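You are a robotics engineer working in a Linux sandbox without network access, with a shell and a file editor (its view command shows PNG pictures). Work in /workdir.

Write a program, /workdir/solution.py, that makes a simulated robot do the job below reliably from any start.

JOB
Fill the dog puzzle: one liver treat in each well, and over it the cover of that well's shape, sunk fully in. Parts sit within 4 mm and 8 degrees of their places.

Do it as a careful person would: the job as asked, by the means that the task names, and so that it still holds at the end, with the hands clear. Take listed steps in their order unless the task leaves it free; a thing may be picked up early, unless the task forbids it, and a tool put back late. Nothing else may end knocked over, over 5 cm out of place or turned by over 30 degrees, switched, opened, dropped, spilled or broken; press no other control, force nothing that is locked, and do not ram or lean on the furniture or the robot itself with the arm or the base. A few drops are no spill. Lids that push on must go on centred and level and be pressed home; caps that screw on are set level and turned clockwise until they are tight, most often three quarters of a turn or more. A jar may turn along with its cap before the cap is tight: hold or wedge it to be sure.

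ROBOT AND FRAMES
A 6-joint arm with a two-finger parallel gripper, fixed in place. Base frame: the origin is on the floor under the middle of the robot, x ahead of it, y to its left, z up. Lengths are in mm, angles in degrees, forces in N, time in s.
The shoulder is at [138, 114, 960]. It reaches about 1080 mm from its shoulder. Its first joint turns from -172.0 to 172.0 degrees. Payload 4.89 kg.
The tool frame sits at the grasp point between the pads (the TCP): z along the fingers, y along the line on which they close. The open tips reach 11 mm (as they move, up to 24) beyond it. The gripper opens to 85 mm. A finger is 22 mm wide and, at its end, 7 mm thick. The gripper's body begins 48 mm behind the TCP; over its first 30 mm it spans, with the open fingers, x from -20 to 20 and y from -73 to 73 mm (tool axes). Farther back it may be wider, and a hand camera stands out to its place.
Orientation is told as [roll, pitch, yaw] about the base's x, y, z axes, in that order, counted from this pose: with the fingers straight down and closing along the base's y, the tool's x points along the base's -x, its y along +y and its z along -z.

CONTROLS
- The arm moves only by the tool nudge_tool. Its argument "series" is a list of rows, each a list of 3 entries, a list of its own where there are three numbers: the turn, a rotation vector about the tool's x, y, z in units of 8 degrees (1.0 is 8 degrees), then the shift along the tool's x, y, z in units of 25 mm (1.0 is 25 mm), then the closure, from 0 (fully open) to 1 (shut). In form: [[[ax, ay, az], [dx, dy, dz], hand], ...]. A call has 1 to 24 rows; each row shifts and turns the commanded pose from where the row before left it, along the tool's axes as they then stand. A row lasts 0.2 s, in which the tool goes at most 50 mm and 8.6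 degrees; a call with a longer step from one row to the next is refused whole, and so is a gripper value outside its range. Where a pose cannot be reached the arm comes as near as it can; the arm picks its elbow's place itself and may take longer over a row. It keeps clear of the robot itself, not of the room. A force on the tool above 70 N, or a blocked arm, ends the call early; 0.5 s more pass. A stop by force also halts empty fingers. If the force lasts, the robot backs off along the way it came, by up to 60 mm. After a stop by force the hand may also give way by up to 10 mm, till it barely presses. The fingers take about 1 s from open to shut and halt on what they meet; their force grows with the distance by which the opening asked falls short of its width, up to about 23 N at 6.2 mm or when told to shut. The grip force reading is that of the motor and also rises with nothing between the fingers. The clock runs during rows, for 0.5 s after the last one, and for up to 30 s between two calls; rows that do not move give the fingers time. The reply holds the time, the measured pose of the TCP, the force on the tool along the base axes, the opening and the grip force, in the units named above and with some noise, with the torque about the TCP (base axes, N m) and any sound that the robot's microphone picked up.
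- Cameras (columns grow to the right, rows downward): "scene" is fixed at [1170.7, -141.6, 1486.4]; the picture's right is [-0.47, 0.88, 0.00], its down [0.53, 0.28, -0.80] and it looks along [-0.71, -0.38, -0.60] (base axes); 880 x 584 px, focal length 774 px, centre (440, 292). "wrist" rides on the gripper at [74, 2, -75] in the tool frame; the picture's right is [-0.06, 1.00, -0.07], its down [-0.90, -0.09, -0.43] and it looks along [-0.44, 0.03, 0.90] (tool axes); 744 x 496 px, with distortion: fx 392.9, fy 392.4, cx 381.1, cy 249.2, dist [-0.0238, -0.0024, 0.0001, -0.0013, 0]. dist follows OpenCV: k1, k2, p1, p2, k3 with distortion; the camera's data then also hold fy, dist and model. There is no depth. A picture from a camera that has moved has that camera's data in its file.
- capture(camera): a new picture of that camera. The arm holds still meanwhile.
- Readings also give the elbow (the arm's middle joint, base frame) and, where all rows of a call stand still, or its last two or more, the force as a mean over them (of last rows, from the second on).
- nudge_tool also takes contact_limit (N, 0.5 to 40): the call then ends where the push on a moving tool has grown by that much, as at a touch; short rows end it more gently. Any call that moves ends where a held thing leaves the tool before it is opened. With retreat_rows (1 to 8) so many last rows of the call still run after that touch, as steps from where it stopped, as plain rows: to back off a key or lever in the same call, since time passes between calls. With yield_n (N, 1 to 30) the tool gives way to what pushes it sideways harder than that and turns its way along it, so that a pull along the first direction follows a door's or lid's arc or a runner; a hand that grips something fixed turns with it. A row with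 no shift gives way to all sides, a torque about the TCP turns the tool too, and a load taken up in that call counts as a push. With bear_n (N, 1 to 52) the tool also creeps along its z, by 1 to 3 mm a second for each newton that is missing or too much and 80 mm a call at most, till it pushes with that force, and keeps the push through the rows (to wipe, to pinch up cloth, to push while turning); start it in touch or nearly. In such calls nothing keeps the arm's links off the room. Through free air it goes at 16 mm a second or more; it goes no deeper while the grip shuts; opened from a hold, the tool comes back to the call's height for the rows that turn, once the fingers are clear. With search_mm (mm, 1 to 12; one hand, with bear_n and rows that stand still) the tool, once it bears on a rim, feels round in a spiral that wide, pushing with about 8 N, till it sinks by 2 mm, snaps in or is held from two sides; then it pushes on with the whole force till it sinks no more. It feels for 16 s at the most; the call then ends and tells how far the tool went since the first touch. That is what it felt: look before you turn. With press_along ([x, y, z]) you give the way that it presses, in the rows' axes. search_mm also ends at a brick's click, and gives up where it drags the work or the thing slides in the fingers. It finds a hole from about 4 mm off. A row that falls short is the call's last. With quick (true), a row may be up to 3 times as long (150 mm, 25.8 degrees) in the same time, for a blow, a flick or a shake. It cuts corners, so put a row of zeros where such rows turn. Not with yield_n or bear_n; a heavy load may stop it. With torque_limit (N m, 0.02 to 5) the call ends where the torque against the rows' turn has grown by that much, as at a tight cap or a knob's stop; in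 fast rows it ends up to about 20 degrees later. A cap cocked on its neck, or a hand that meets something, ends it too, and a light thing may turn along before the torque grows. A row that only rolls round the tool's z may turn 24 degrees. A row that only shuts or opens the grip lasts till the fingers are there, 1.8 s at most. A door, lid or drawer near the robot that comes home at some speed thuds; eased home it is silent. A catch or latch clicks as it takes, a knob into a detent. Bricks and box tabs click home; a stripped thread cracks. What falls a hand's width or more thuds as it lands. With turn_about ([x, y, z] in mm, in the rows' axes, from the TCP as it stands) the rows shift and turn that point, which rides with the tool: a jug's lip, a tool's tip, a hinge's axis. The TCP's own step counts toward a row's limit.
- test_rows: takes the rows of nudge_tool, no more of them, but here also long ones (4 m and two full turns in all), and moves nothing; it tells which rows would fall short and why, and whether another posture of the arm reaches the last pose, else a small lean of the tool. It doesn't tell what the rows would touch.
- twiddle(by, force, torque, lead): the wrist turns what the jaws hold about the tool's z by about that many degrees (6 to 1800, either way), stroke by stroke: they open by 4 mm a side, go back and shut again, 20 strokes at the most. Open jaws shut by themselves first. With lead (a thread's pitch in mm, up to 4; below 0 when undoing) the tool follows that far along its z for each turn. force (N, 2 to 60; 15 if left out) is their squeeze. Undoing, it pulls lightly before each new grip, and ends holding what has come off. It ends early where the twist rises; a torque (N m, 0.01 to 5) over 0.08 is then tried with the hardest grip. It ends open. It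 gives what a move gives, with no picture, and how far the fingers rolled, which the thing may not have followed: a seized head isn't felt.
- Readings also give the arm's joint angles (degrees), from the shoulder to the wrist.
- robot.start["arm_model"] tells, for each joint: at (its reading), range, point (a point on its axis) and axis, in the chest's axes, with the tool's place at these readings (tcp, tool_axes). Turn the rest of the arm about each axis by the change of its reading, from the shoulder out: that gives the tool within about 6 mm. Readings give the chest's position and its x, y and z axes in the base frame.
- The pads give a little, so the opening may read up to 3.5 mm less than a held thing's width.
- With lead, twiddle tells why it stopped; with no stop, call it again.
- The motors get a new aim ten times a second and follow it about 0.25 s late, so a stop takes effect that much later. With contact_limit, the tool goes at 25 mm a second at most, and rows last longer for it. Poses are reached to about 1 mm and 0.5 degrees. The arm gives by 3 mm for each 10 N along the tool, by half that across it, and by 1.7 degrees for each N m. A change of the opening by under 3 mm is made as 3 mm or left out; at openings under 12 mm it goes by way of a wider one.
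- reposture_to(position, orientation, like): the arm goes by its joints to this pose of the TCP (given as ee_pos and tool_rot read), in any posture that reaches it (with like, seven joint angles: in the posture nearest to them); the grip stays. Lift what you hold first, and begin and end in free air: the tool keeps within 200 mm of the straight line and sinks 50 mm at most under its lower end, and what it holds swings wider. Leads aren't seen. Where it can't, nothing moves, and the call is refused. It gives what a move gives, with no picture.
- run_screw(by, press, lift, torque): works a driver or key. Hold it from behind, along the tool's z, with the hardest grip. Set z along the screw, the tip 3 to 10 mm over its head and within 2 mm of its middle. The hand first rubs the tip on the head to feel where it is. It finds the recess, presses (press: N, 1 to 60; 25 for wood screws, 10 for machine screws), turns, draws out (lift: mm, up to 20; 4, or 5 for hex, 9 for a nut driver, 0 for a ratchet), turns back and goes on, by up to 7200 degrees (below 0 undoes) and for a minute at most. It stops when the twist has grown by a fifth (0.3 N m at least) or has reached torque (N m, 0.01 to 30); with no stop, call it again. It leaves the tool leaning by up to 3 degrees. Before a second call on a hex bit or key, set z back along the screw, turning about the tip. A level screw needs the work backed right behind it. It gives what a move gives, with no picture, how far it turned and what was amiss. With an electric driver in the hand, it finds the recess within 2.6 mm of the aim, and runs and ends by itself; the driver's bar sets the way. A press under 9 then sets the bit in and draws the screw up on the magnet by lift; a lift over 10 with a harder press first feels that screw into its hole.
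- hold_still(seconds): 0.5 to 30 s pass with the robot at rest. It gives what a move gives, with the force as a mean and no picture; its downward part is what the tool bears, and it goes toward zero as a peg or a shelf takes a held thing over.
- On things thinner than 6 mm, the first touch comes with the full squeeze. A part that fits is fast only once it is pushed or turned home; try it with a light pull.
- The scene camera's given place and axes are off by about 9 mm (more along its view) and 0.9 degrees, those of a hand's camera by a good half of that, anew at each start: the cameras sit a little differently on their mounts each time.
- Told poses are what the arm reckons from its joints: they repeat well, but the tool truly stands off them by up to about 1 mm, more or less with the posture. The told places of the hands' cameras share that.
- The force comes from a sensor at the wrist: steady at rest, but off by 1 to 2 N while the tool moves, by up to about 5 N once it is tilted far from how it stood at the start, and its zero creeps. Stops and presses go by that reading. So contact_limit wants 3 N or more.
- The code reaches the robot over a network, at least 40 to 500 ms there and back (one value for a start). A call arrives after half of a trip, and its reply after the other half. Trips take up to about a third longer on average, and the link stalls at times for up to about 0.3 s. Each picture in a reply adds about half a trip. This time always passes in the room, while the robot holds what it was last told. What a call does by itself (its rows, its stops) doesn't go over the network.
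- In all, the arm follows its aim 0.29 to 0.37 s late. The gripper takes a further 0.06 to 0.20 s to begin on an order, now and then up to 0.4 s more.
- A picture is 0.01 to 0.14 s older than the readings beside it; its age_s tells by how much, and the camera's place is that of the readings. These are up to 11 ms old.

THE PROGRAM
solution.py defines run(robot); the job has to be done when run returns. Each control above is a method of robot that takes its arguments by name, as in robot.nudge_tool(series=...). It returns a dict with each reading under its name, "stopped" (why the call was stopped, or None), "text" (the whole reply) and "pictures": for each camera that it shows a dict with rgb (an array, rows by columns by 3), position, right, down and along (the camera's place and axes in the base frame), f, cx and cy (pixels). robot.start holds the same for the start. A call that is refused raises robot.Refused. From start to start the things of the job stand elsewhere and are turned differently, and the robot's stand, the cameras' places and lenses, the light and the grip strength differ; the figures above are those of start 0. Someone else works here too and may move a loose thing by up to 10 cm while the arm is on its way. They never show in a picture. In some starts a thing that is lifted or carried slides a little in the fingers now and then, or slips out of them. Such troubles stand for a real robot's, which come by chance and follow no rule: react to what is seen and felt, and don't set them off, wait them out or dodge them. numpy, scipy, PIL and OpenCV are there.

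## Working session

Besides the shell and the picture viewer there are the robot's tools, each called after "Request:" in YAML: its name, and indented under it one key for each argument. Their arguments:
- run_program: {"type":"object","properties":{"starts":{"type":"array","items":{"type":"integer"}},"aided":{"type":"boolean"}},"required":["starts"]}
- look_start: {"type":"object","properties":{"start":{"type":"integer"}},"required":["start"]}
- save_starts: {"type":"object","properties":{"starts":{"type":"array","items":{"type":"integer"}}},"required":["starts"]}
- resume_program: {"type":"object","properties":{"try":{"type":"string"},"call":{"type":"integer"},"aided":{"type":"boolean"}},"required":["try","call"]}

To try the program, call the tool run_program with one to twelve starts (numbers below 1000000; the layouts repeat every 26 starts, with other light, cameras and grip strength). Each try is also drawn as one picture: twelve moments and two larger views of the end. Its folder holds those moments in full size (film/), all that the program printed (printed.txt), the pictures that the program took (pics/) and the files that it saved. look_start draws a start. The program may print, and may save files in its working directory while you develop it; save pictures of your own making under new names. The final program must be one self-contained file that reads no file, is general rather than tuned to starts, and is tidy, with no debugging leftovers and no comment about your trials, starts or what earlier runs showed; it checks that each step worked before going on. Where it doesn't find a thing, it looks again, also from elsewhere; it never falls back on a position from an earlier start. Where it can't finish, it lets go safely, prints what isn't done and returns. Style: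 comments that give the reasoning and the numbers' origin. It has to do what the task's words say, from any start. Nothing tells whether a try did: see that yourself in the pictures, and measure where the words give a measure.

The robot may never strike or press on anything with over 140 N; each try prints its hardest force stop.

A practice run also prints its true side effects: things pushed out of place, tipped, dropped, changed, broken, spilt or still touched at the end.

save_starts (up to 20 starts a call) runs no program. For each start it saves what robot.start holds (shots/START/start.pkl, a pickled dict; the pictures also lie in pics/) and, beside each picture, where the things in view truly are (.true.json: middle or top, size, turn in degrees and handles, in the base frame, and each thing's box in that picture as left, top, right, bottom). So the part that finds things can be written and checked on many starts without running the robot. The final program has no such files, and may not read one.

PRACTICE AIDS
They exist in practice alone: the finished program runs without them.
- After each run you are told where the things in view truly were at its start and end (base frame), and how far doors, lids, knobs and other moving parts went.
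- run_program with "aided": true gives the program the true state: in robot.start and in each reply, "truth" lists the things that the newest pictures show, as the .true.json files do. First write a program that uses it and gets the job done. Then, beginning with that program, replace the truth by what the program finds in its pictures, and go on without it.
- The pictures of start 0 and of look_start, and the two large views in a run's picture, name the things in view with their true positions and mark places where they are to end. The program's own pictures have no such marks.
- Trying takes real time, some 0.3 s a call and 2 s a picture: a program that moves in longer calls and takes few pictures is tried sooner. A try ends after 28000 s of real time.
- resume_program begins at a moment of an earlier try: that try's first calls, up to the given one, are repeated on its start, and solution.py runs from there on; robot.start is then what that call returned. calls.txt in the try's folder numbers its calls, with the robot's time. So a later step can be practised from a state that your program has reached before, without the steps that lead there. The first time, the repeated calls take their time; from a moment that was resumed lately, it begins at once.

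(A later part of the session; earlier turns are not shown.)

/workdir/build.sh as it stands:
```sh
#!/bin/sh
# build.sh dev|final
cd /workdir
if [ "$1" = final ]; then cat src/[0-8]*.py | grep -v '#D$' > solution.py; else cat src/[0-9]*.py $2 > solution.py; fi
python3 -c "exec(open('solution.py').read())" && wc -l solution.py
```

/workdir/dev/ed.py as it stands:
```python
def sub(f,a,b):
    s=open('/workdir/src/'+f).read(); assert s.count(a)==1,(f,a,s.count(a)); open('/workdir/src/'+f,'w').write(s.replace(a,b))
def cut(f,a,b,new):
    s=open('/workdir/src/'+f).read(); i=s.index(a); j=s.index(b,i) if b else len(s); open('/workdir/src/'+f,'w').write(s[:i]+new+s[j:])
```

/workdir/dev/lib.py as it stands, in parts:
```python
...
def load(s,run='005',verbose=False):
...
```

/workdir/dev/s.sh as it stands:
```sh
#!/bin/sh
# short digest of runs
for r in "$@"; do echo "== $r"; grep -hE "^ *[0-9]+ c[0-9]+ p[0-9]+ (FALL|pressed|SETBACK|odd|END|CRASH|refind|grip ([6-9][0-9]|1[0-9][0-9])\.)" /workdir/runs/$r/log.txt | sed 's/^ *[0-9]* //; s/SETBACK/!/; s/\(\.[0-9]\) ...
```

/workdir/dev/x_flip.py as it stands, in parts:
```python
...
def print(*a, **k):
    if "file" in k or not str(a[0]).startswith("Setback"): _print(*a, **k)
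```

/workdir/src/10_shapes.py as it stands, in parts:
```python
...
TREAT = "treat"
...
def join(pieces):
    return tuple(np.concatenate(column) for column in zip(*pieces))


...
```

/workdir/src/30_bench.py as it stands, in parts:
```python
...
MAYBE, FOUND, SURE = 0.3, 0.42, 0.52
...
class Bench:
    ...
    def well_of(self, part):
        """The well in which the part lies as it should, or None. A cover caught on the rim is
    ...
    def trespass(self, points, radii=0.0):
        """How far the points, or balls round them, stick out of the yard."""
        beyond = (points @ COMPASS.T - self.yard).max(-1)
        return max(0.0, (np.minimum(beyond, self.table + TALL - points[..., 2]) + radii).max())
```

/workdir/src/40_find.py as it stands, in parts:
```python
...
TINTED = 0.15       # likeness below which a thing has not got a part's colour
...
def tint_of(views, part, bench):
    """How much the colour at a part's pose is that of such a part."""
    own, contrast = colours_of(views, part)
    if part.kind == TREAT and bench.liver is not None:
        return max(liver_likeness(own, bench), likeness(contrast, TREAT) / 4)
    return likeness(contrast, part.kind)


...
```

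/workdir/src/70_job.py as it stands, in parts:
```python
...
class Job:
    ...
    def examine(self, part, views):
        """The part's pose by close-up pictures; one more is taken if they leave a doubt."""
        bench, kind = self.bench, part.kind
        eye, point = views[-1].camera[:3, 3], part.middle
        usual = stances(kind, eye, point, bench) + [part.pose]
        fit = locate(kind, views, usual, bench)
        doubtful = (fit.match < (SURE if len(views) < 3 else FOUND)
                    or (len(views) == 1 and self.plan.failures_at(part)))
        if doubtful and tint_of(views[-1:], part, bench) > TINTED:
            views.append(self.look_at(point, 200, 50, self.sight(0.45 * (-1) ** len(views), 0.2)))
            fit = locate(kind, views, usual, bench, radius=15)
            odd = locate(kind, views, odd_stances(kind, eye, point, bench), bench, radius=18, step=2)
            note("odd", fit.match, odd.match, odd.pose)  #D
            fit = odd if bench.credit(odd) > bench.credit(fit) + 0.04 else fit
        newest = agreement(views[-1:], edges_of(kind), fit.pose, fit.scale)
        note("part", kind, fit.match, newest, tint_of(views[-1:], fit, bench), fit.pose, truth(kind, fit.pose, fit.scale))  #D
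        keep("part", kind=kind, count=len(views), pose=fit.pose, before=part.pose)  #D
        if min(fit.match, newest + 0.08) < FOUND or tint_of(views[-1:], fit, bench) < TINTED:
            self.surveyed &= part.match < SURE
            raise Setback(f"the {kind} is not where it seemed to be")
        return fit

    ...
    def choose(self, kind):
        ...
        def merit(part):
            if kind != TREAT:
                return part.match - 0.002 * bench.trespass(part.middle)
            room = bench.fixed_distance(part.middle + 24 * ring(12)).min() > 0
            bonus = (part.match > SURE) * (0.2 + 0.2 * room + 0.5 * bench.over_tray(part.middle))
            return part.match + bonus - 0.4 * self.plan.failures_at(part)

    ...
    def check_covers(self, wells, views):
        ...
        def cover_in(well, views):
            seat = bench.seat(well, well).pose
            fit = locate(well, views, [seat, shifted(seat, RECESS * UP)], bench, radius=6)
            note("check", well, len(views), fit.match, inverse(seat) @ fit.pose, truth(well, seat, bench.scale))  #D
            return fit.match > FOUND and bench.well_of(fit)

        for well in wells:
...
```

```bash
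cd /workdir; python3 - <<'E'
exec(open('dev/ed.py').read())
f='70_job.py'
sub(f,'''            return fit.match > FOUND and bench.well_of(fit)
''','''            # An open well has much the same outline, so colour has a say too.
            return fit.match + tint_of(views, fit, bench) / 5 > FOUND + 0.05 and bench.well_of(fit)
''')
sub(f,'''        if min(fit.match, newest + 0.08) < FOUND or tint_of(views[-1:], fit, bench) < TINTED:
''','''        # A faint outline will do where the colour is right and a grip in vain can do no harm.
        tint = tint_of(views[-1:], fit, bench)
        least = MAYBE + 0.04 if tint > 0.7 and bench.trespass(fit.middle) < 30 else FOUND
        if min(fit.match, newest + 0.08) < least or tint < TINTED:
''')
sub(f,'''            if kind != TREAT:
                return part.match - 0.002 * bench.trespass(part.middle)
''','''            belief = part.match - 0.002 * bench.trespass(part.middle)
            if kind != TREAT:
                return belief
''')
sub(f,"return part.match + bonus - 0.4","return belief + bonus - 0.4")
E
cat src/60_plan.py; ./build.sh dev
```

```text
# ----------------------------------------------------------------------------------------------
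# Planning. Choices are weighed by a cost in which one point is about one degree of lean.
# ----------------------------------------------------------------------------------------------
LIFT = 18.0         # the first stretch up from a grasp, which is gone straight
STANDOFF = 62.0     # from so far behind a grasp, the camera sees the part past the fingers
SPARE = 8.0         # by how much the fingers are wider than a part that they go over
RELEASE = 1.5       # the same when they let a treat go: so close, they guide it as it falls
REGRASP = 35.0      # the cost of setting a part down on the way and taking it anew
LEANS = (-75, -65, -55, *range(-48, 49, 6), 55, 65, 75)

# A way to take a part: the tool in the part's frame, and the width that the fingers have to go
# over; the part in the tool's frame once it is held, and its width between the pads then.
Grip = namedtuple("Grip", "cost tool span held width")


def leaning(yaw, lean):
    """Tool axes, leaned about the closing line. Positive leans bring the camera side up."""
    return turn(yaw * UP) @ DOWN @ turn(lean * Y)


def lean_cost(lean):
    """With the camera side down, the camera sees less and comes near things."""
    return 0.5 * lean if lean > 0 else -0.8 * lean


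def pads_at(yaw, lean, height, width, aside=0.0):
    """The tool's pose with the pads on the z axis and their lowest corner at the given height.
    The more they lean, the nearer that corner comes to the axis, to keep them across it."""
    side = -1 if lean >= 0 else 1
    corner = np.array([11 * side, 0, tip_reach(width)])
    offset = 11 * side * max(0, 1 - abs(lean) / 35) + aside
    return pose(leaning(yaw, 0) @ X * offset + height * UP, leaning(yaw, lean)) @ pose(-corner)


def treat_grips(scale, deep):
    """Just below its rounded top edges, so that it can be let far down into the pit; deeper if
    that has failed. Where room is short also off its middle, or askew: the pads turn it square
    from 12 degrees, and from 36 on they hold it by two edges."""
    for lean, yaw, aside, askew in product(LEANS, range(0, 360, 90), (0, 4, -4, 7, -7),
                                           (0, 12, -12, 36, -36, 45)):
        span = GRIP * scale * abs(turn(askew * UP)[0]).sum()
        width, kept = (span, askew) if abs(askew) > 12 else (GRIP * scale, 0)
        depth = (6 if deep or askew or aside else 3.5) + 4 * min(1, abs(lean) / 30)
        tool = pads_at(yaw, lean, GRIP * scale - depth, width, aside)
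        yield Grip(lean_cost(lean) + abs(aside) ** 3 / 14 + 0.9 * abs(askew),
                   yawed(askew) @ tool, span, inverse(yawed(kept) @ tool), width)


def knob_grips(scale):
    """By the knob, down to just over the plate."""
    for lean, yaw in product(LEANS, range(0, 360, 10)):
        tool = pads_at(yaw, lean, PLATE * scale + 2.5, GRIP * scale)
        yield Grip(lean_cost(lean), tool, GRIP * scale, inverse(tool), GRIP * scale)


def plate_grips(kind, scale):
    """Across the plate, for turning over a cover that has fallen on its knob. The hand can lean
    by 60 degrees when it sets it down, and from another 65 the cover falls flat by itself."""
    rim = (RIM[kind].points - PLAY * RIM[kind].normals) * scale
    for yaw in range(0, 360, 5):
        along, across, _ = (rim @ leaning(yaw, 0)).T
        ends = [along[side * across > (side * across).max() - 0.5] for side in (1, -1)]
        low, high = max(end.min() for end in ends), min(end.max() for end in ends)
        skew, width = max(0, low - high), np.ptp(across)
        if skew < width / 4:        # the pads bear nearly opposite each other
            middle = leaning(yaw, 0) @ [low + high, across.max() + across.min(), -PLATE * scale] / 2
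            for lean, depth in product(range(0, 181, 6), (14, 8)):
                tool = pose(middle, leaning(yaw, lean)) @ pose((depth + skew / 2 - tip_reach(width)) * UP)
                cost = 60 + skew - depth + 0.3 * lean + 1.5 * np.clip(lean - 108, 0, 20)
                yield Grip(cost, tool, width + 2, inverse(tool), width)


@lru_cache(maxsize=None)
def grips(kind, scale, deep):
    if kind == TREAT:
        return list(treat_grips(scale, deep))
    return [*knob_grips(scale), *plate_grips(kind, scale)]


def cheapest(options, further_cost):
    """The best of (cost, choice) pairs. The further cost is reckoned only while it can matter."""
    best = (np.inf, None)
    for cost, choice in sorted(options, key=lambda option: option[0]):
        if cost >= best[0]:
            break
        best = min(best, (cost + further_cost(choice), choice), key=lambda option: option[0])
    return best


class Planner:
    def __init__(self, arm, bench):
        self.arm, self.bench, self.kinematics = arm, bench, arm.kinematics
        self.failed = []            # poses of the tool at which taking or setting down went wrong

    def body(self, T, opening, held=None):
        """Hand, wrist, forearm and what is held, at a pose of the tool: (points, radii)."""
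        points, radii = hand_shape(round(opening))
        pieces, q = [(apply(T, points), radii)], self.kinematics.joints(T)
        if q is not None:
            pieces.append((self.kinematics.chain(q)[1], np.array([45.0, 62, 50, 62])))
        if held:
            pieces.append((apply(T, held.skin), np.zeros(len(held.skin))))
        return join(pieces)

    def strain(self, T):
        """The cost of a posture from which the tool can also rise a little."""
        both = [self.kinematics.joints(T)]
        if both[0] is not None:
            both.append(self.kinematics.joints(shifted(T, LIFT * UP)))
        if both[-1] is None:
            return np.inf
        return (0.6 * max(0, 26 - min(q[2] for q in both)) + max(0, abs(both[0][5]) - 166)
                + 0.3 * angle(T[:3, 2], -UP) + 0.015 * abs(both[0][5] - self.arm.joints[5]))

    def risk(self, T, opening):
        """The cost of coming near things. Poses are known to about a millimetre."""
        points, radii = self.body(T, opening)
        clearance = (self.bench.distance(points) - radii).min()
        # The wrist (the large balls) is modelled only roughly, and so stays well up.
        if clearance < 0.8 or points[radii > 45, 2].min() < self.bench.table + 150:
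            return np.inf
        return 2.5 * max(0, 5 - clearance) ** 2 + 1.5 * self.bench.trespass(points, radii)

    def shunned(self, T):
        return sum(40 * np.less(gap(T, other), (12, 25)).all() for other in self.failed)

    def failures_at(self, part):
        return sum(np.linalg.norm((apply(T, 20 * UP) - part.middle)[:2]) < 16 for T in self.failed)

    def above(self, T, opening, held=None):
        """The pose raised clear of everything, and drawn in as far as the reach asks."""
        points, radii = self.body(T, opening, held)
        T = shifted(T, UP * max(0, self.bench.ceiling - (points[:, 2] - radii).min()))
        for pull in range(0, 120, 3):
            drawn = shifted(T, -pull * self.kinematics.outward(T))
            if self.kinematics.joints(drawn) is not None:
                return drawn
        return T

    def delivery(self, held, width, well, near=None):
        """(cost, pose of the tool) for letting the held part go in that well."""
        seat, options = self.bench.seat(held.kind, well).pose, []
        # A cover that the camera sees nearly edge-on can't be measured in the fingers.
        edge_on = 2 * max(0, angle(CAMERA - held.middle, held.pose[:3, 2]) - 55) * (held.kind != TREAT)
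        for yaw in range(0, 360, PERIOD[held.kind]):
            T, drop = seat @ yawed(yaw) @ inverse(held.pose), 0
            if near is not None and gap(T, near)[1] > 40:
                continue
            if held.kind == TREAT:
                # The fingers don't fit into the pit, but mostly into the step above it. The
                # farther the treat falls, the more it bounces.
                drops = np.arange(6, 34, 0.5)
                tips = apply(T, hand_shape(round(width + RELEASE))[0])
                tips = tips[tips[:, 2] < tips[:, 2].min() + 12]
                room = self.bench.tray_distance(tips + drops[:, None, None] * UP).min(1)
                drop = drops[np.argmax(room > (1.1 if near is None else 0.4))] + 0.5
                T = shifted(T, drop * UP)
            change = 0 if near is None else gap(T, near)[1]
            options.append((self.strain(T) + 1.5 * max(0, drop - 9) + 0.2 * change + edge_on, T))
        return cheapest(options,
                        lambda T: self.risk(shifted(T, UP * 10 * (held.kind == TREAT)), width + SPARE))

    def free_spot(self):
        """An empty place on the board, within easy reach."""
        bench = self.bench
        spots = level_grid(bench.on_tray(0, 0, TRAY_HEIGHT)[:3, 3], 300, 10).reshape(-1, 3)
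        room = [-bench.off_board(spots) + 12, bench.tray_distance(spots + 3 * UP) - 5]
        room += [part.distance(spots + 3 * UP) for part in bench.loose]
        far = np.linalg.norm((spots - self.kinematics.base)[:, :2], axis=1)
        return spots[np.argmax(np.minimum(np.min(room, axis=0), 55) - 0.15 * np.maximum(far - 830, 0)
                               - 0.01 * np.linalg.norm(spots - self.arm.pose[:3, 3], axis=1))]

    def parking(self, held):
        """The tool's pose for setting the held part down, as level as may be; or None."""
        if self.bench.board is None:
            return None
        options, skin, spot = [], held.skin, self.free_spot()
        for lean in np.arange(-30, 70, 3):
            R = leaning(0, lean)
            tilt = angle(R @ held.pose[:3, 2], UP)
            foot = (R @ held.middle) * [1, 1, 0] + (skin @ R[2]).min() * UP
            options += [(1.5 * tilt, (yaw, pose(-foot, R))) for yaw in range(0, 360, 20)]

        def tool(choice):
            return pose(spot) @ yawed(choice[0]) @ choice[1]

        def further_cost(choice):
            T = tool(choice)
            cost = self.strain(T) + self.shunned(T)
            return cost if cost == np.inf else cost + self.risk(shifted(T, 2 * UP), self.arm.opening + SPARE)

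        choice = cheapest(options, further_cost)[1]
        return choice and tool(choice)

    def grasp(self, part, well):
        """The best grip for taking the part to that well, or None."""
        onward = {}

        def further_cost(grip):
            T, key = part.pose @ grip.tool, grip.held.tobytes()
            cost = self.strain(T) if T[2, 2] < -0.3 else np.inf
            if cost < np.inf:
                cost += self.risk(T, grip.span + SPARE)
            if cost == np.inf:
                return cost
            if key not in onward:
                onward[key] = self.delivery(Part(part.kind, grip.held, part.scale), grip.width, well)[0]
            return (cost + min(onward[key], REGRASP) + self.shunned(T)
                    + 1.5 * self.bench.trespass(*self.body(T @ pose(-STANDOFF * UP), grip.span)))

        options = grips(part.kind, part.scale, deep=self.failures_at(part) > 0)
        return cheapest([(grip.cost, grip) for grip in options], further_cost)[1]

    def viewpoint(self, mount, target, distance, radius, sight, held, like=None, roll=None):
        """A pose from which the camera sees a ball round the target: as far as may be along the
        given line of sight, and with the hand turned like a given pose or to a given roll."""
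        ray = mount.ray(np.degrees(np.arcsin(radius / distance)))
        tilts = [np.eye(3)] + [turn(lean * axis) for lean in (10, 20, 32, 45, 58) for axis in ring(8)]
        upright = [leaning(yaw, 0) for yaw in range(0, 360, 15)]
        if like is not None:
            upright.append(like[:3, :3])
        options = []
        for R, stretch in product((tilt @ R for tilt in tilts for R in upright), (1, 1.2, 1.5, 2.5)):
            T = pose(target - R @ (mount.true[:3, 3] + ray * distance * stretch), R)
            q = self.kinematics.joints(T)
            if q is not None:
                cost = (angle(R @ ray, sight) + 60 * (stretch - 1) + 0.3 * max(0, 26 - q[2])
                        + 0.05 * abs(q - self.arm.joints).max())
                cost += 0 if like is None else 0.6 * gap(T, like)[1]
                cost += 0 if roll is None else 0.5 * abs(q[5] - roll)
                options.append((cost, T))

        def further_cost(T):
            points, radii = self.body(T, self.arm.opening, held)
            if (points[:, 2] - radii).min() < self.bench.ceiling:
                return np.inf
            return 2 * self.bench.trespass(points, radii)

        return cheapest(options, further_cost)[1]

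    def route(self, goal, held=None):
        """A way between two raised poses. It follows the joints, so it stays within their ranges,
        and it bulges upward and inward as far as is needed to stay high and in the yard."""
        first, last = self.arm.joints, self.kinematics.joints(goal)
        if last is None:
            raise Setback("a pose is out of reach")

        def bulged(lift, pull):
            def route(share):
                T = self.kinematics.chain(first + share * (last - first))[0]
                bulge = np.sin(np.pi / 2 * min(1, 3 * share, 3 - 3 * share))
                return shifted(T, bulge * (lift * UP - pull * self.kinematics.outward(T)))
            return route

        def fault(route):
            measures = []
            for T in map(route, np.linspace(0, 1, 25)):
                points, radii = self.body(T, self.arm.opening, held)
                measures.append((3 * max(0, self.bench.ceiling - 3 - (points[:, 2] - radii).min()),
                                 self.bench.trespass(points, radii),
                                 100 * (self.kinematics.joints(T) is None)))
            allowed = np.linspace(measures[0], measures[-1], len(measures))
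            return 20 * np.maximum(measures - allowed, 0).max(0).sum()

        return cheapest([(lift + 0.5 * pull, bulged(lift, pull))
                         for lift in (0, 15, 35, 70, 120) for pull in (0, 25, 60, 120, 200)], fault)[1]
1858 solution.py
```

Request:
run_program:
  starts: [63,52,54,59,60,64]
  aided: true

```text
start 63: the program ran to its end; ended at 637 s after 343 calls; force stops 0; side effects: none; picture: runs/028_start63/film.png
truly, at the start (base frame, mm): dog puzzle middle [447.0, -610.0, 790.0], turned 163.0 degrees; liver treat middle [561.0, -485.0, 782.0], turned -170.0 degrees; liver treat middle [721.0, -689.0, 770.0], turned 132.0 degrees; liver treat middle [185.0, -594.0, 770.0], turned -103.0 degrees; liver treat middle [467.0, -502.0, 782.0], turned -134.0 degrees; liver treat middle [324.0, -468.0, 782.0], turned -41.0 degrees; liver treat middle [506.0, -450.0, 770.0], turned 63.0 degrees; bone cover middle [241.0, -425.0, 776.0], turned 7.0 degrees; heart cover middle [639.0, -433.0, 776.0], turned 101.0 degrees; house cover middle [347.0, -764.0, 776.0], turned -153.0 degrees; square cover middle [649.0, -659.0, 788.0], turned -100.0 degrees; round cover middle [244.0, -564.0, 788.0], turned 22.0 degrees; hexagon cover middle [663.0, -585.0, 788.0], turned 66.0 degrees; cup of rice middle [-117.0, -640.0, 788.0], turned -81.0 degrees; orange half middle [6.0, -632.0, 790.0], turned -92.0 degrees; orange half middle [75.0, -634.0, 790.0], turned -91.0 degrees
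truly, at the end (base frame, mm): dog puzzle middle [447.0, -610.0, 790.0], turned 163.0 degrees; bone cover middle [503.0, -664.0, 812.0], turned -15.0 degrees; heart cover middle [436.0, -642.0, 812.0], turned 162.0 degrees; house cover middle [369.0, -625.0, 812.0], turned 161.0 degrees; square cover middle [524.0, -597.0, 812.0], turned -107.0 degrees; round cover middle [457.0, -578.0, 812.0], turned 45.0 degrees; hexagon cover middle [391.0, -556.0, 812.0], turned 43.0 degrees; cup of rice middle [-117.0, -640.0, 788.0], turned -81.0 degrees; orange half middle [6.0, -632.0, 790.0], turned -92.0 degrees; orange half middle [75.0, -634.0, 790.0], turned -91.0 degrees; fruit plate middle [40.0, -653.0, 773.0], turned -92.0 degrees; orange half middle [39.0, -693.0, 790.0], turned -92.0 degrees; walnut middle [-246.0, -643.0, 785.0], turned 159.0 degrees; walnut middle [-240.0, -684.0, 785.0], turned 39.0 degrees; nut bowl middle [-255.0, -666.0, 783.0], turned -51.0 degrees; walnut middle [-278.0, -669.0, 785.0], turned -81.0 degrees
truly, parts that move: wire bail turns from 0 (shut) to 115 (open) degrees: 0 at the start, 0 to 0 on the way, 0 at the end
Setback: the treat has slid in the fingers.
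Setback: the treat has slid in the fingers.
Setback: the treat has slid in the fingers.
Setback: the treat has slid in the fingers.
Setback: the fingers missed the hexagon.
Done: each well holds a treat and is closed by its cover.

start 52: the program ran to its end; ended at 568 s after 257 calls; force stops 0; side effects: none; picture: runs/028_start52/film.png
truly, at the start (base frame, mm): dog puzzle middle [459.0, -620.0, 791.0], turned -176.0 degrees; liver treat middle [733.0, -516.0, 770.0], turned 49.0 degrees; liver treat middle [402.0, -485.0, 782.0], turned -93.0 degrees; liver treat middle [659.0, -642.0, 782.0], turned -118.0 degrees; liver treat middle [506.0, -432.0, 770.0], turned -144.0 degrees; liver treat middle [210.0, -562.0, 770.0], turned -70.0 degrees; liver treat middle [381.0, -510.0, 782.0], turned -36.0 degrees; bone cover middle [279.0, -395.0, 777.0], turned 47.0 degrees; heart cover middle [643.0, -405.0, 777.0], turned 94.0 degrees; house cover middle [462.0, -753.0, 777.0], turned -176.0 degrees; square cover middle [695.0, -730.0, 785.0], turned 96.0 degrees; round cover middle [247.0, -631.0, 790.0], turned -27.0 degrees; hexagon cover middle [727.0, -447.0, 777.0], turned 24.0 degrees; treat board middle [467.0, -585.0, 767.0], turned 180.0 degrees
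truly, at the end (base frame, mm): dog puzzle middle [459.0, -620.0, 791.0], turned -176.0 degrees; bone cover middle [541.0, -655.0, 816.0], turned 4.0 degrees; heart cover middle [461.0, -657.0, 816.0], turned -177.0 degrees; house cover middle [381.0, -669.0, 816.0], turned -176.0 degrees; square cover middle [536.0, -575.0, 816.0], turned 94.0 degrees; round cover middle [455.0, -580.0, 816.0], turned -8.0 degrees; hexagon cover middle [376.0, -586.0, 816.0], turned 4.0 degrees; treat board middle [467.0, -585.0, 767.0], turned 180.0 degrees
truly, parts that move: wire bail turns from 0 (shut) to 115 (open) degrees: 0 at the start, 0 to 0 on the way, 0 at the end
Setback: the well can't be reached with this grip.
Done: each well holds a treat and is closed by its cover.

start 54: the program ran to its end; ended at 510 s after 265 calls; force stops 0; side effects: none; picture: runs/028_start54/film.png
truly, at the start (base frame, mm): dog puzzle middle [564.0, -558.0, 782.0], turned -179.0 degrees; liver treat middle [632.0, -402.0, 774.0], turned 27.0 degrees; liver treat middle [775.0, -528.0, 774.0], turned -24.0 degrees; liver treat middle [445.0, -437.0, 774.0], turned -48.0 degrees; liver treat middle [502.0, -421.0, 774.0], turned 4.0 degrees; liver treat middle [551.0, -454.0, 774.0], turned 44.0 degrees; liver treat middle [586.0, -403.0, 774.0], turned -23.0 degrees; bone cover middle [269.0, -475.0, 774.0], turned 43.0 degrees; heart cover middle [817.0, -455.0, 768.0], turned -47.0 degrees; house cover middle [398.0, -691.0, 780.0], turned -151.0 degrees; square cover middle [841.0, -590.0, 768.0], turned -102.0 degrees; round cover middle [300.0, -612.0, 774.0], turned -39.0 degrees; hexagon cover middle [704.0, -316.0, 768.0], turned -26.0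 degrees
truly, at the end (base frame, mm): dog puzzle middle [564.0, -558.0, 782.0], turned -179.0 degrees; bone cover middle [635.0, -593.0, 804.0], turned 1.0 degrees; heart cover middle [564.0, -591.0, 804.0], turned -179.0 degrees; house cover middle [494.0, -598.0, 804.0], turned -179.0 degrees; square cover middle [633.0, -523.0, 804.0], turned -89.0 degrees; round cover middle [562.0, -524.0, 804.0], turned -15.0 degrees; hexagon cover middle [493.0, -526.0, 804.0], turned -59.0 degrees
truly, parts that move: wire bail turns from 0 (shut) to 115 (open) degrees: 0 at the start, 0 to 0 on the way, 0 at the end
Setback: the hexagon is not where it seemed to be.
Done: each well holds a treat and is closed by its cover.

start 59: the program ran to its end; ended at 477 s after 255 calls; force stops 0; side effects: none; picture: runs/028_start59/film.png
truly, at the start (base frame, mm): dog puzzle middle [565.0, -552.0, 788.0], turned -174.0 degrees; liver treat middle [805.0, -513.0, 780.0], turned 95.0 degrees; liver treat middle [434.0, -461.0, 780.0], turned 22.0 degrees; liver treat middle [553.0, -419.0, 780.0], turned -97.0 degrees; liver treat middle [494.0, -396.0, 767.0], turned 176.0 degrees; liver treat middle [386.0, -606.0, 780.0], turned -95.0 degrees; liver treat middle [334.0, -574.0, 780.0], turned 160.0 degrees; bone cover middle [368.0, -405.0, 782.0], turned 150.0 degrees; heart cover middle [796.0, -434.0, 786.0], turned 20.0 degrees; house cover middle [478.0, -713.0, 774.0], turned -118.0 degrees; square cover middle [782.0, -655.0, 786.0], turned -74.0 degrees; round cover middle [396.0, -537.0, 786.0], turned -158.0 degrees; hexagon cover middle [766.0, -346.0, 774.0], turned 85.0 degrees; orange half middle [186.0, -550.0, 786.0],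 turned -61.0 degrees; orange half middle [129.0, -582.0, 786.0], turned -61.0 degrees; fruit plate middle [167.0, -583.0, 770.0], turned -61.0 degrees
truly, at the end (base frame, mm): dog puzzle middle [565.0, -552.0, 788.0], turned -174.0 degrees; bone cover middle [642.0, -581.0, 811.0], turned -174.0 degrees; heart cover middle [569.0, -586.0, 811.0], turned -174.0 degrees; house cover middle [498.0, -599.0, 811.0], turned -174.0 degrees; square cover middle [634.0, -509.0, 811.0], turned -84.0 degrees; round cover middle [562.0, -517.0, 811.0], turned -143.0 degrees; hexagon cover middle [489.0, -525.0, 811.0], turned 67.0 degrees; orange half middle [186.0, -550.0, 786.0], turned -61.0 degrees; orange half middle [129.0, -582.0, 786.0], turned -61.0 degrees; fruit plate middle [167.0, -583.0, 770.0], turned -61.0 degrees; orange half middle [185.0, -616.0, 786.0], turned -61.0 degrees
truly, parts that move: wire bail turns from 0 (shut) to 115 (open) degrees: 0 at the start, 0 to 0 on the way, 0 at the end
Setback: stopped in row 5: the held thing left the tool.
Done: each well holds a treat and is closed by its cover.

start 60: the program ran to its end; ended at 675 s after 349 calls; force stops 0; side effects: none; picture: runs/028_start60/film.png
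truly, at the start (base frame, mm): dog puzzle middle [455.0, -706.0, 791.0], turned 168.0 degrees; liver treat middle [639.0, -539.0, 770.0], turned -30.0 degrees; liver treat middle [442.0, -510.0, 770.0], turned -134.0 degrees; liver treat middle [440.0, -574.0, 782.0], turned 81.0 degrees; liver treat middle [395.0, -507.0, 770.0], turned -158.0 degrees; liver treat middle [349.0, -497.0, 770.0], turned 152.0 degrees; liver treat middle [555.0, -529.0, 770.0], turned -91.0 degrees; bone cover middle [288.0, -556.0, 790.0], turned 165.0 degrees; heart cover middle [709.0, -695.0, 790.0], turned -5.0 degrees; house cover middle [225.0, -738.0, 790.0], turned 79.0 degrees; square cover middle [659.0, -751.0, 790.0], turned -142.0 degrees; round cover middle [265.0, -614.0, 790.0], turned 86.0 degrees; hexagon cover middle [722.0, -591.0, 790.0], turned -175.0 degrees
truly, at the end (base frame, mm): dog puzzle middle [455.0, -706.0, 791.0], turned 168.0 degrees; bone cover middle [523.0, -762.0, 816.0], turned 168.0 degrees; heart cover middle [446.0, -742.0, 816.0], turned 168.0 degrees; house cover middle [370.0, -731.0, 816.0], turned 168.0 degrees; square cover middle [539.0, -686.0, 816.0], turned -103.0 degrees; round cover middle [463.0, -668.0, 816.0], turned 100.0 degrees; hexagon cover middle [387.0, -651.0, 816.0], turned 167.0 degrees
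truly, parts that move: wire bail turns from 0 (shut) to 115 (open) degrees: 0 at the start, 0 to 0 on the way, 0 at the end
Setback: stopped in row 1: the held thing left the tool.
Setback: the fingers missed the treat.
Done: each well holds a treat and is closed by its cover.

start 64: the program ran to its end; ended at 606 s after 306 calls; force stops 0; side effects: none; picture: runs/028_start64/film.png
truly, at the start (base frame, mm): dog puzzle middle [465.0, -685.0, 796.0], turned 173.0 degrees; liver treat middle [732.0, -553.0, 776.0], turned -150.0 degrees; liver treat middle [477.0, -520.0, 776.0], turned -174.0 degrees; liver treat middle [479.0, -587.0, 788.0], turned 96.0 degrees; liver treat middle [433.0, -572.0, 788.0], turned -177.0 degrees; liver treat middle [417.0, -513.0, 776.0], turned -106.0 degrees; liver treat middle [338.0, -513.0, 776.0], turned -55.0 degrees; bone cover middle [243.0, -502.0, 790.0], turned -107.0 degrees; heart cover middle [738.0, -678.0, 782.0], turned -154.0 degrees; house cover middle [322.0, -824.0, 782.0], turned -68.0 degrees; square cover middle [698.0, -792.0, 795.0], turned 95.0 degrees; round cover middle [277.0, -626.0, 795.0], turned 86.0 degrees; hexagon cover middle [663.0, -522.0, 782.0], turned -150.0 degrees; orange half middle [90.0, -646.0, 794.0], turned -84.0 degrees; orange half middle [24.0, -653.0, 794.0], turned -84.0 degrees; fruit plate middle [59.0, -669.0, 778.0], turned -84.0 degrees
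truly, at the end (base frame, mm): dog puzzle middle [465.0, -686.0, 796.0], turned 173.0 degrees; bone cover middle [532.0, -731.0, 819.0], turned -7.0 degrees; heart cover middle [460.0, -720.0, 819.0], turned 175.0 degrees; house cover middle [389.0, -715.0, 819.0], turned 173.0 degrees; square cover middle [541.0, -660.0, 819.0], turned 84.0 degrees; round cover middle [470.0, -650.0, 819.0], turned 105.0 degrees; hexagon cover middle [399.0, -642.0, 819.0], turned 173.0 degrees; orange half middle [90.0, -646.0, 794.0], turned -84.0 degrees; orange half middle [24.0, -653.0, 794.0], turned -84.0 degrees; fruit plate middle [59.0, -669.0, 778.0], turned -84.0 degrees; orange half middle [63.0, -707.0, 794.0], turned -84.0 degrees
truly, parts that move: wire bail turns from 0 (shut) to 115 (open) degrees: 0 at the start, 0 to 0 on the way, 0 at the end
Setback: the fingers missed the treat.
Done: each well holds a treat and is closed by its cover.
```

```bash
cd /workdir; dev/s.sh 028_start63 028_start52 028_start54 028_start59 028_start60 028_start64; for s in 63 60 64; do grep -B7 -A1 "SETBACK the fingers missed" runs/028_start$s/log.txt | cut -c1-170; done; grep -B1 "has slid" runs/028_start63/log.txt | grep held
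```

```text
== 028_start63
c69 p28 ! the treat has slid in the fingers 14.40
c122 p43 ! the treat has slid in the fingers 14.40
c136 p46 ! the treat has slid in the fingers 14.40
c150 p49 ! the treat has slid in the fingers 14.40
c179 p58 odd 0.53 0.48 <184.2 -595.6 771.0 y79.4 t27.4>
c203 p65 odd 0.43 0.41 <714.2 -682.1 771.5 y40.1 t40.2>
c268 p86 pressed {} <0.2 -0.1 -0.4 y-179.9 t0.1> [-0.6 2.1 6.20]
c278 p89 ! the fingers missed the hexagon 22.80
c343 p112 END 666.19 101.40
drops 9.2:dy-10,t0 13.2:dy-1,t0 7.9:dy-1,t17 9.3:dy8,t0 10.0:dy0,t0 14.8:dy27,t0
sinks -0.4 -0.5 5.2 -0.0 -0.5 -0.8
== 028_start52
c229 p78 ! the well can't be reached with this grip 16.60
c257 p87 END 565.3 82.63
drops 10.5:dy0,t0 11.4:dy1,t0 11.4:dy2,t0 9.8:dy-11,t0 8.9:dy-9,t90 9.9:dy-9,t90
sinks 0.1 0.1 0.5 -0.3 -0.2 -0.2
== 028_start54
c191 p66 ! the hexagon is not where it seemed to be 23.50
c265 p93 END 517.68 79.11
drops 7.8:dy-0,t0 10.6:dy11,t0 8.7:dy-4,t0 11.2:dy-4,t0 6.7:dy-9,t0 7.4:dy-0,t0
sinks -0.3 -0.6 0.5 1.5 0.2 -0.4
== 028_start59
c98 p34 ! stopped in row 5: the held thing left the tool 12.10
c217 p74 pressed {} <-0.3 0.1 1.7 y-179.9 t0.2> [-0.7 -0.3 2.10]
c255 p87 END 492.42 78.12
drops 13.1:dy1,t0 10.3:dy2,t0 8.4:dy1,t0 9.8:dy-6,t0 8.7:dy-1,t0
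sinks -0.1 1.5 0.6 4.8 0.3 0.4
== 028_start60
c49 p21 ! stopped in row 1: the held thing left the tool 14.40
c104 p41 ! the fingers missed the treat 25.40
c241 p87 pressed {} <0.7 -0.0 5.3 y-0.2 t0.3> [-1.4 3.6 5.40]
c264 p94 pressed {} <-1.9 0.3 4.7 y0.3 t0.4> [5.3 -0.5 5.60]
c349 p124 END 718.49 99.19
drops 9.8:dy-6,t90 12.0:dy-7,t90 8.4:dy1,t0 9.1:dy-0,t0 8.6:dy-1,t0 8.8:dy5,t0
sinks 6.2 0.7 5.1 0.9 0.6 -0.5 -0.6 0.6
== 028_start64
c88 p33 ! the fingers missed the treat 23.20
c217 p76 pressed {} <-0.0 0.4 8.7 y0.3 t0.1> [0.1 1.2 5.90]
c224 p78 pressed {} <-0.4 0.7 7.7 y-0.2 t0.4> [-0.1 1.0 5.90]
c225 p78 pressed {'search_mm': 3} <1.6 0.2 1.0 y0.1 t1.3> [0.0 -0.1 0.80]
c289 p99 pressed {} <-0.0 0.0 2.6 y-179.9 t0.2> [1.3 0.0 4.40]
c306 p106 END 630.44 93.79
drops 9.4:dy0,t0 11.5:dy-3,t0 8.5:dy5,t90 9.6:dy0,t0 12.1:dy-1,t0 12.9:dy7,t0
sinks 1.2 8.7 7.9 0.3 0.4 -0.3 5.4
 504 c269 p86 open 8.79 0.10
 506 c271 p87 check bone 1 0.58 <0.2 -0.1 0.6 y2.4 t0.7> TRUE [-0.40 -0.90 0.20] dy2 t0
 510 c273 p88 part hexagon 0.68 0.68 0.94 <662.8 -584.8 775.2 y5.7 t0.2> TRUE [0.30 -0.20 -1.20] dy0 t0
 513 c275 p89 part hexagon 0.68 0.68 0.91 <662.6 -584.8 775.6 y5.6 t0.3> TRUE [0.40 -0.30 -1.60] dy0 t0
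 513 c275 p89 grip 9.60 14.91 <661.4 -585.4 815.0 y-144.3 t11.8> [-56.85 56.56 54.64 110.92 78.20 -92.54] 7.21
 518 c276 p89 at [-0.25 -0.78 -0.51] [0.02 -0.12 -0.20]
 520 c277 p89 shut -14.91 18.20 [0.60 0.30 0.60]
 521 c278 p89 SETBACK the fingers missed the hexagon 22.80
 540 c292 p95 track 0.76 <0.2 0.1 -0.4 y-0.1 t0.0> [0.58 0.02]
 188 c97 p40 part treat 0.63 0.63 0.99 <554.7 -529.3 762.1 y2.9 t0.0> TRUE [0.30 0.30 -0.50] dy-4 t90
 193 c99 p41 part treat 0.58 0.55 0.94 <554.9 -529.4 762.3 y3.7 t0.0> TRUE [0.10 0.40 -0.60] dy-5 t90
 193 c99 p41 grip 0.00 16.70 <554.9 -529.4 799.4 y93.7 t0.0> [-57.59 43.49 81.88 125.36 90.00 28.75] 0.00
 198 c100 p41 at [0.01 -0.34 0.41] [0.09 0.11 0.04]
 199 c101 p41 shut 2.00 0.10 [0.00 -0.30 -0.20]
 201 c102 p41 shut -2.70 0.00 [-0.10 -0.30 -0.20]
 202 c103 p41 shut -5.40 0.00 [0.00 -0.30 -0.20]
 204 c104 p41 SETBACK the fingers missed the treat 25.40
 228 c118 p47 track 0.81 <-0.2 -0.4 -0.0 y0.0 t0.0> [0.36 0.00]
 153 c81 p32 part treat 0.76 0.76 0.97 <477.7 -520.4 768.8 y87.9 t0.0> TRUE [-0.70 0.40 -0.50] dy8 t90
 155 c83 p33 part treat 0.69 0.65 0.98 <477.8 -520.5 768.5 y-2.5 t0.0> TRUE [-0.80 0.50 -0.20] dy8 t90
 155 c83 p33 grip 0.00 15.33 <477.8 -520.5 804.3 y-92.5 t0.0> [-62.83 36.88 93.43 130.31 90.00 -150.34] 0.00
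 160 c84 p33 at [-0.09 0.19 0.30] [-0.10 0.00 0.09]
 161 c85 p33 shut 2.97 0.10 [-0.10 0.00 0.00]
 163 c86 p33 shut -2.03 0.00 [0.00 -0.10 0.10]
 164 c87 p33 shut -4.83 0.00 [-0.20 -0.10 0.30]
 166 c88 p33 SETBACK the fingers missed the treat 23.20
 187 c102 p39 track 0.88 <-0.3 0.4 0.2 y0.0 t0.0> [0.25 0.01]
 130 c69 p28 held 0.92 [-0.98 0.00 3.87] [-0.00 0.04 0.00] TRUE [0.60 1.60 1.70] dy-0 t1 0.16 14.40
 221 c122 p43 held 0.91 [-2.20 -0.00 3.20] [-0.00 -7.91 0.00] TRUE [0.20 2.00 2.60] dy-0 t0 7.81 14.40
 247 c136 p46 held 0.96 [-2.29 -0.00 3.86] [-0.00 0.04 0.00] TRUE [0.20 1.70 2.70] dy0 t6 6.14 14.40
 274 c150 p49 held 0.89 [-3.78 -0.00 5.89] [0.00 -7.88 -0.00] TRUE [1.40 3.20 4.60] dy-0 t6 1.82 14.40
```

```bash
cd /workdir; grep -B12 "result.*t17" runs/028_start63/log.txt | grep -v track; grep " pit bone" runs/028_start63/log.txt | tail -2;  grep -B12 "result.*dy27" runs/028_start63/log.txt | grep -v track; grep -h " result " runs/0{19,20,24,25,27,28}_*/log.txt | awk '{print $NF}' | sort | uniq -c; ls dev
```

```text
 182 c98 p36 shut 1.89 0.00 [0.50 0.30 0.80]
 183 c99 p36 shut -0.51 5.50 [0.40 0.20 0.60]
 185 c100 p36 deliver bone 2.47 <503.9 -662.5 823.4 y72.7 t0.0>
 192 c103 p37 held 0.89 [0.08 0.00 0.30] [0.00 -0.09 0.00] TRUE [0.30 -0.40 0.20] dy0 t10 9.99 14.40
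 192 c103 p37 pit bone 0.37 TRUE [-67.50 21.40 0.40] dy-1 t0
 194 c105 p38 held 0.82 [0.01 0.00 0.20] [0.00 -0.07 -0.00] TRUE [-0.30 -0.20 -0.40] dy0 t0 0.23 14.40
 197 c106 p38 drop <-0.0 -0.4 7.9 y90.1 t0.2>
 199 c107 p38 open 1.09 0.20
 203 c111 p40 pit bone 1.74 TRUE [-0.30 -0.70 2.30] dy-1 t17
 203 c111 p40 result TRUE [-0.30 -0.70 2.30] dy-1 t17
 203 c111 p40 pit bone 1.74 TRUE [-0.30 -0.70 2.30] dy-1 t17
 495 c264 p85 pit bone 1.48 TRUE [0.80 -1.90 0.60] dy0 t0
 390 c208 p66 shut 5.09 0.00 [0.00 -0.50 0.30]
 392 c209 p66 shut -0.51 5.00 [-0.30 -0.60 0.00]
 394 c210 p66 deliver square 18.72 <523.8 -597.7 825.5 y162.7 t29.9>
 396 c212 p67 held 0.76 [0.20 0.08 0.20] [0.00 -0.01 0.00] TRUE [-0.50 -0.60 0.60] dy-0 t30 30.09 14.40
 396 c212 p67 pit square 0.37 TRUE [-21.10 -66.70 2.80] dy-1 t17
 399 c214 p68 held 0.85 [-0.18 0.03 0.08] [0.00 0.13 -0.00] TRUE [-0.50 0.10 0.20] dy0 t0 0.26 14.40
 402 c215 p68 drop <0.2 -0.1 14.8 y-90.0 t0.3>
 404 c216 p68 open 1.09 0.10
 408 c220 p70 pit square 1.77 TRUE [-1.00 -0.40 0.70] dy27 t0
 408 c220 p70 result TRUE [-1.00 -0.40 0.70] dy27 t0
    159 t0
      1 t143
      1 t17
      1 t19
      1 t20
     15 t90
ed.py
fit1.pkl
fit10.pkl
fit11.pkl
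fit12.pkl
fit2.pkl
fit3.pkl
fit4.pkl
fit5.pkl
fit6.pkl
fit7.pkl
fit8.pkl
fit9.pkl
geo0.py
geo1.py
kin_tmp.py
lib.py
pits.pkl
s.sh
t_bone.py
t_cal.py
t_check.py
t_col.py
t_dims.py
t_drops.py
t_false.py
t_find.py
t_held2.py
t_leads.py
t_look.py
t_map.py
t_moved.py
t_odd.py
t_parts.py
t_pit.py
t_pit2.py
t_pit3.py
t_plan.py
t_prop.py
t_scene.py
t_show.py
t_sig.py
t_sig2.py
t_sig3.py
t_tables.py
t_tr.py
t_x.py
t_x2.py
x0.npy
x_drop.py
x_drop2.py
x_flip.py
x_grip.py
x_moved.py
x_rub.py
x_stress.py
x_touch.py
x_twist.py
```

```bash
cd /workdir/dev; cat > t_x.py <<'E'
import glob,numpy as np,re
np.set_printoptions(suppress=True,precision=1,linewidth=200)
R=[]
for f in sorted(glob.glob('/workdir/runs/0[12][0-9]_*/log.txt')):
    n=int(f.split('/')[-2][:3])
    if n not in (19,20,24,25,27,28): continue
    for l in open(f):
        w=re.sub(r'[<>\[\]]',' ',l).split()
        if len(w)<5: continue
        if w[3]=='tray': sc=float(w[9])
        if w[3]=='deliver' and len(w)>10: lean=float(w[10][1:])
        if w[3]=='held' and 'TRUE' in w: dy0=float(w[w.index('TRUE')+4][2:])
        if w[3]=='drop': h=float(w[6]); tl=float(w[8][1:])
        if w[3]=='open': op=float(w[4])
        if w[3]=='result' and w[-1]=='t0': R.append((abs(float(w[-2][2:])),h,op,sc,lean,tl,abs(dy0),np.hypot(float(w[5]),float(w[6]))))
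R=np.array(R); print(len(R))
for i,nm in enumerate('h op sc lean tilt dy0 off'.split(),1):
    o=np.argsort(R[:,i]); print(nm,' | '.join('%.2f: med %.0f >8 %.0f%%'%(R[c,i].mean(),np.median(R[c,0]),100*(R[c,0]>8).mean()) for c in np.array_split(o,5)))
E
python3 t_x.py; cat x_drop2.py
```

```text
159
h 8.20: med 2 >8 9% | 9.36: med 2 >8 22% | 10.16: med 2 >8 9% | 10.81: med 1 >8 9% | 13.18: med 1 >8 13%
op 1.55: med 1 >8 16% | 1.81: med 1 >8 9% | 1.96: med 2 >8 6% | 2.16: med 2 >8 16% | 2.36: med 1 >8 16%
sc 0.93: med 3 >8 19% | 0.94: med 2 >8 16% | 0.96: med 1 >8 12% | 1.00: med 1 >8 9% | 1.07: med 1 >8 6%
lean 0.00: med 1 >8 12% | 0.01: med 2 >8 9% | 0.10: med 2 >8 9% | 4.89: med 1 >8 16% | 14.92: med 2 >8 16%
tilt 0.06: med 1 >8 22% | 0.13: med 2 >8 9% | 0.20: med 2 >8 6% | 0.23: med 2 >8 12% | 0.31: med 2 >8 13%
dy0 0.00: med 1 >8 9% | 0.00: med 2 >8 16% | 0.00: med 2 >8 12% | 0.00: med 2 >8 12% | 0.35: med 1 >8 13%
off 0.41: med 1 >8 12% | 0.85: med 2 >8 12% | 1.18: med 2 >8 12% | 1.59: med 1 >8 12% | 2.10: med 2 >8 13%

CASES = [(5, 10.5, 0, 0, 1.5), (2.5, 7.5, 0, 0, 1.5), (2, 6.2, 0, 0, 1.5), (2.5, 4.5, 0, 0, 1.5), (2.5, 7.5, 0, 0, 8), (4, 8, 12, 0, 1.5), (4, 8, 0, 5, 1.5)]
def _run(robot):
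    job = Job(robot); job.find_tray(); job.survey(False)
    bench, arm = job.bench, job.arm; s = bench.scale; w = GRIP * s
    part = job.choose(TREAT); job.pick(part, "round"); job.park(); part = bench.loose.pop()
    job.look()
    def see(P):
        t = min((t for t in arm.reading["truth"] if t["name"] == "liver treat"), key=lambda t: np.linalg.norm(t["centre"] - P[:3, 3]))
        return pose([*t["centre"][:2], P[2, 3]]) @ yawed(t["yaw"]), t["tilt"]
    P = part.pose.copy(); P[2, 3] = bench.board_top; arm.grip(w + 8); P, t0 = see(P); H = P.copy()
    for rep in range(20):
        for i, (overlap, h, ty, tx, g) in enumerate(CASES):
            try:
                goal = min((P @ pads_at(y, 0, w - overlap, w) for y in range(0, 360, 90)), key=lambda T: gap(T, H @ pads_at(0, 0, 0, w) if rep + i else arm.aim)[1])
                if rep + i == 0: H = pose(P[:3, 3], goal[:3, :3] @ DOWN)
                arm.move(shifted(goal, 12 * UP)); arm.move(goal); arm.grip(w - 2.3); o = arm.opening - w
                D = pose((h + w / 2) * UP) @ H @ pose(rotation=turn([tx, ty, 0])) @ pose(-w / 2 * UP)
                arm.move(D @ pads_at(0, 0, w - overlap, w)); Q0, t1 = see(H); arm.grip(w + g)
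                if g < 8: arm.grip(w + 8)
                P, t = see(H); E = inverse(Q0) @ P
                note("X", i, (np.degrees(np.arctan2(E[1, 0], E[0, 0])) + 45) % 90 - 45, *(H[:3, :2].T @ (P - Q0)[:3, 3]), o, t1, t)
            except Setback as e:
                note("SETBACK", i, str(e)); arm.grip(w + 8); arm.move(shifted(goal, 30 * UP)); P, t = see(P)
    _S["keep"] = []
```

```bash
cd /workdir; python3 -c "
import cv2,json
im=cv2.imread('start0/pics/000_scene.png'); cv2.imwrite('pics/a.png',cv2.resize(im[100:480,100:660],None,fx=2,fy=2,interpolation=cv2.INTER_CUBIC))
t=json.load(open('shots/0/pics/000_scene.true.json')); print(t.keys()); print(t['things'][:2])"
```

```text
dict_keys(['time_s', 'things'])
[{'name': 'dog puzzle', 'centre': [459.0, -620.0, 791.0], 'size': [257.0, 171.0, 35.0], 'yaw': -176.0, 'tilt': 0, 'foot_top_z': [773.0, 809.0], 'box': [291, 272, 475, 424]}, {'name': 'liver treat', 'centre': [733.0, -516.0, 770.0], 'size': [17.0, 17.0, 17.0], 'yaw': 49.0, 'tilt': 0, 'foot_top_z': [761.0, 778.0], 'box': [330, 506, 348, 527]}]
```

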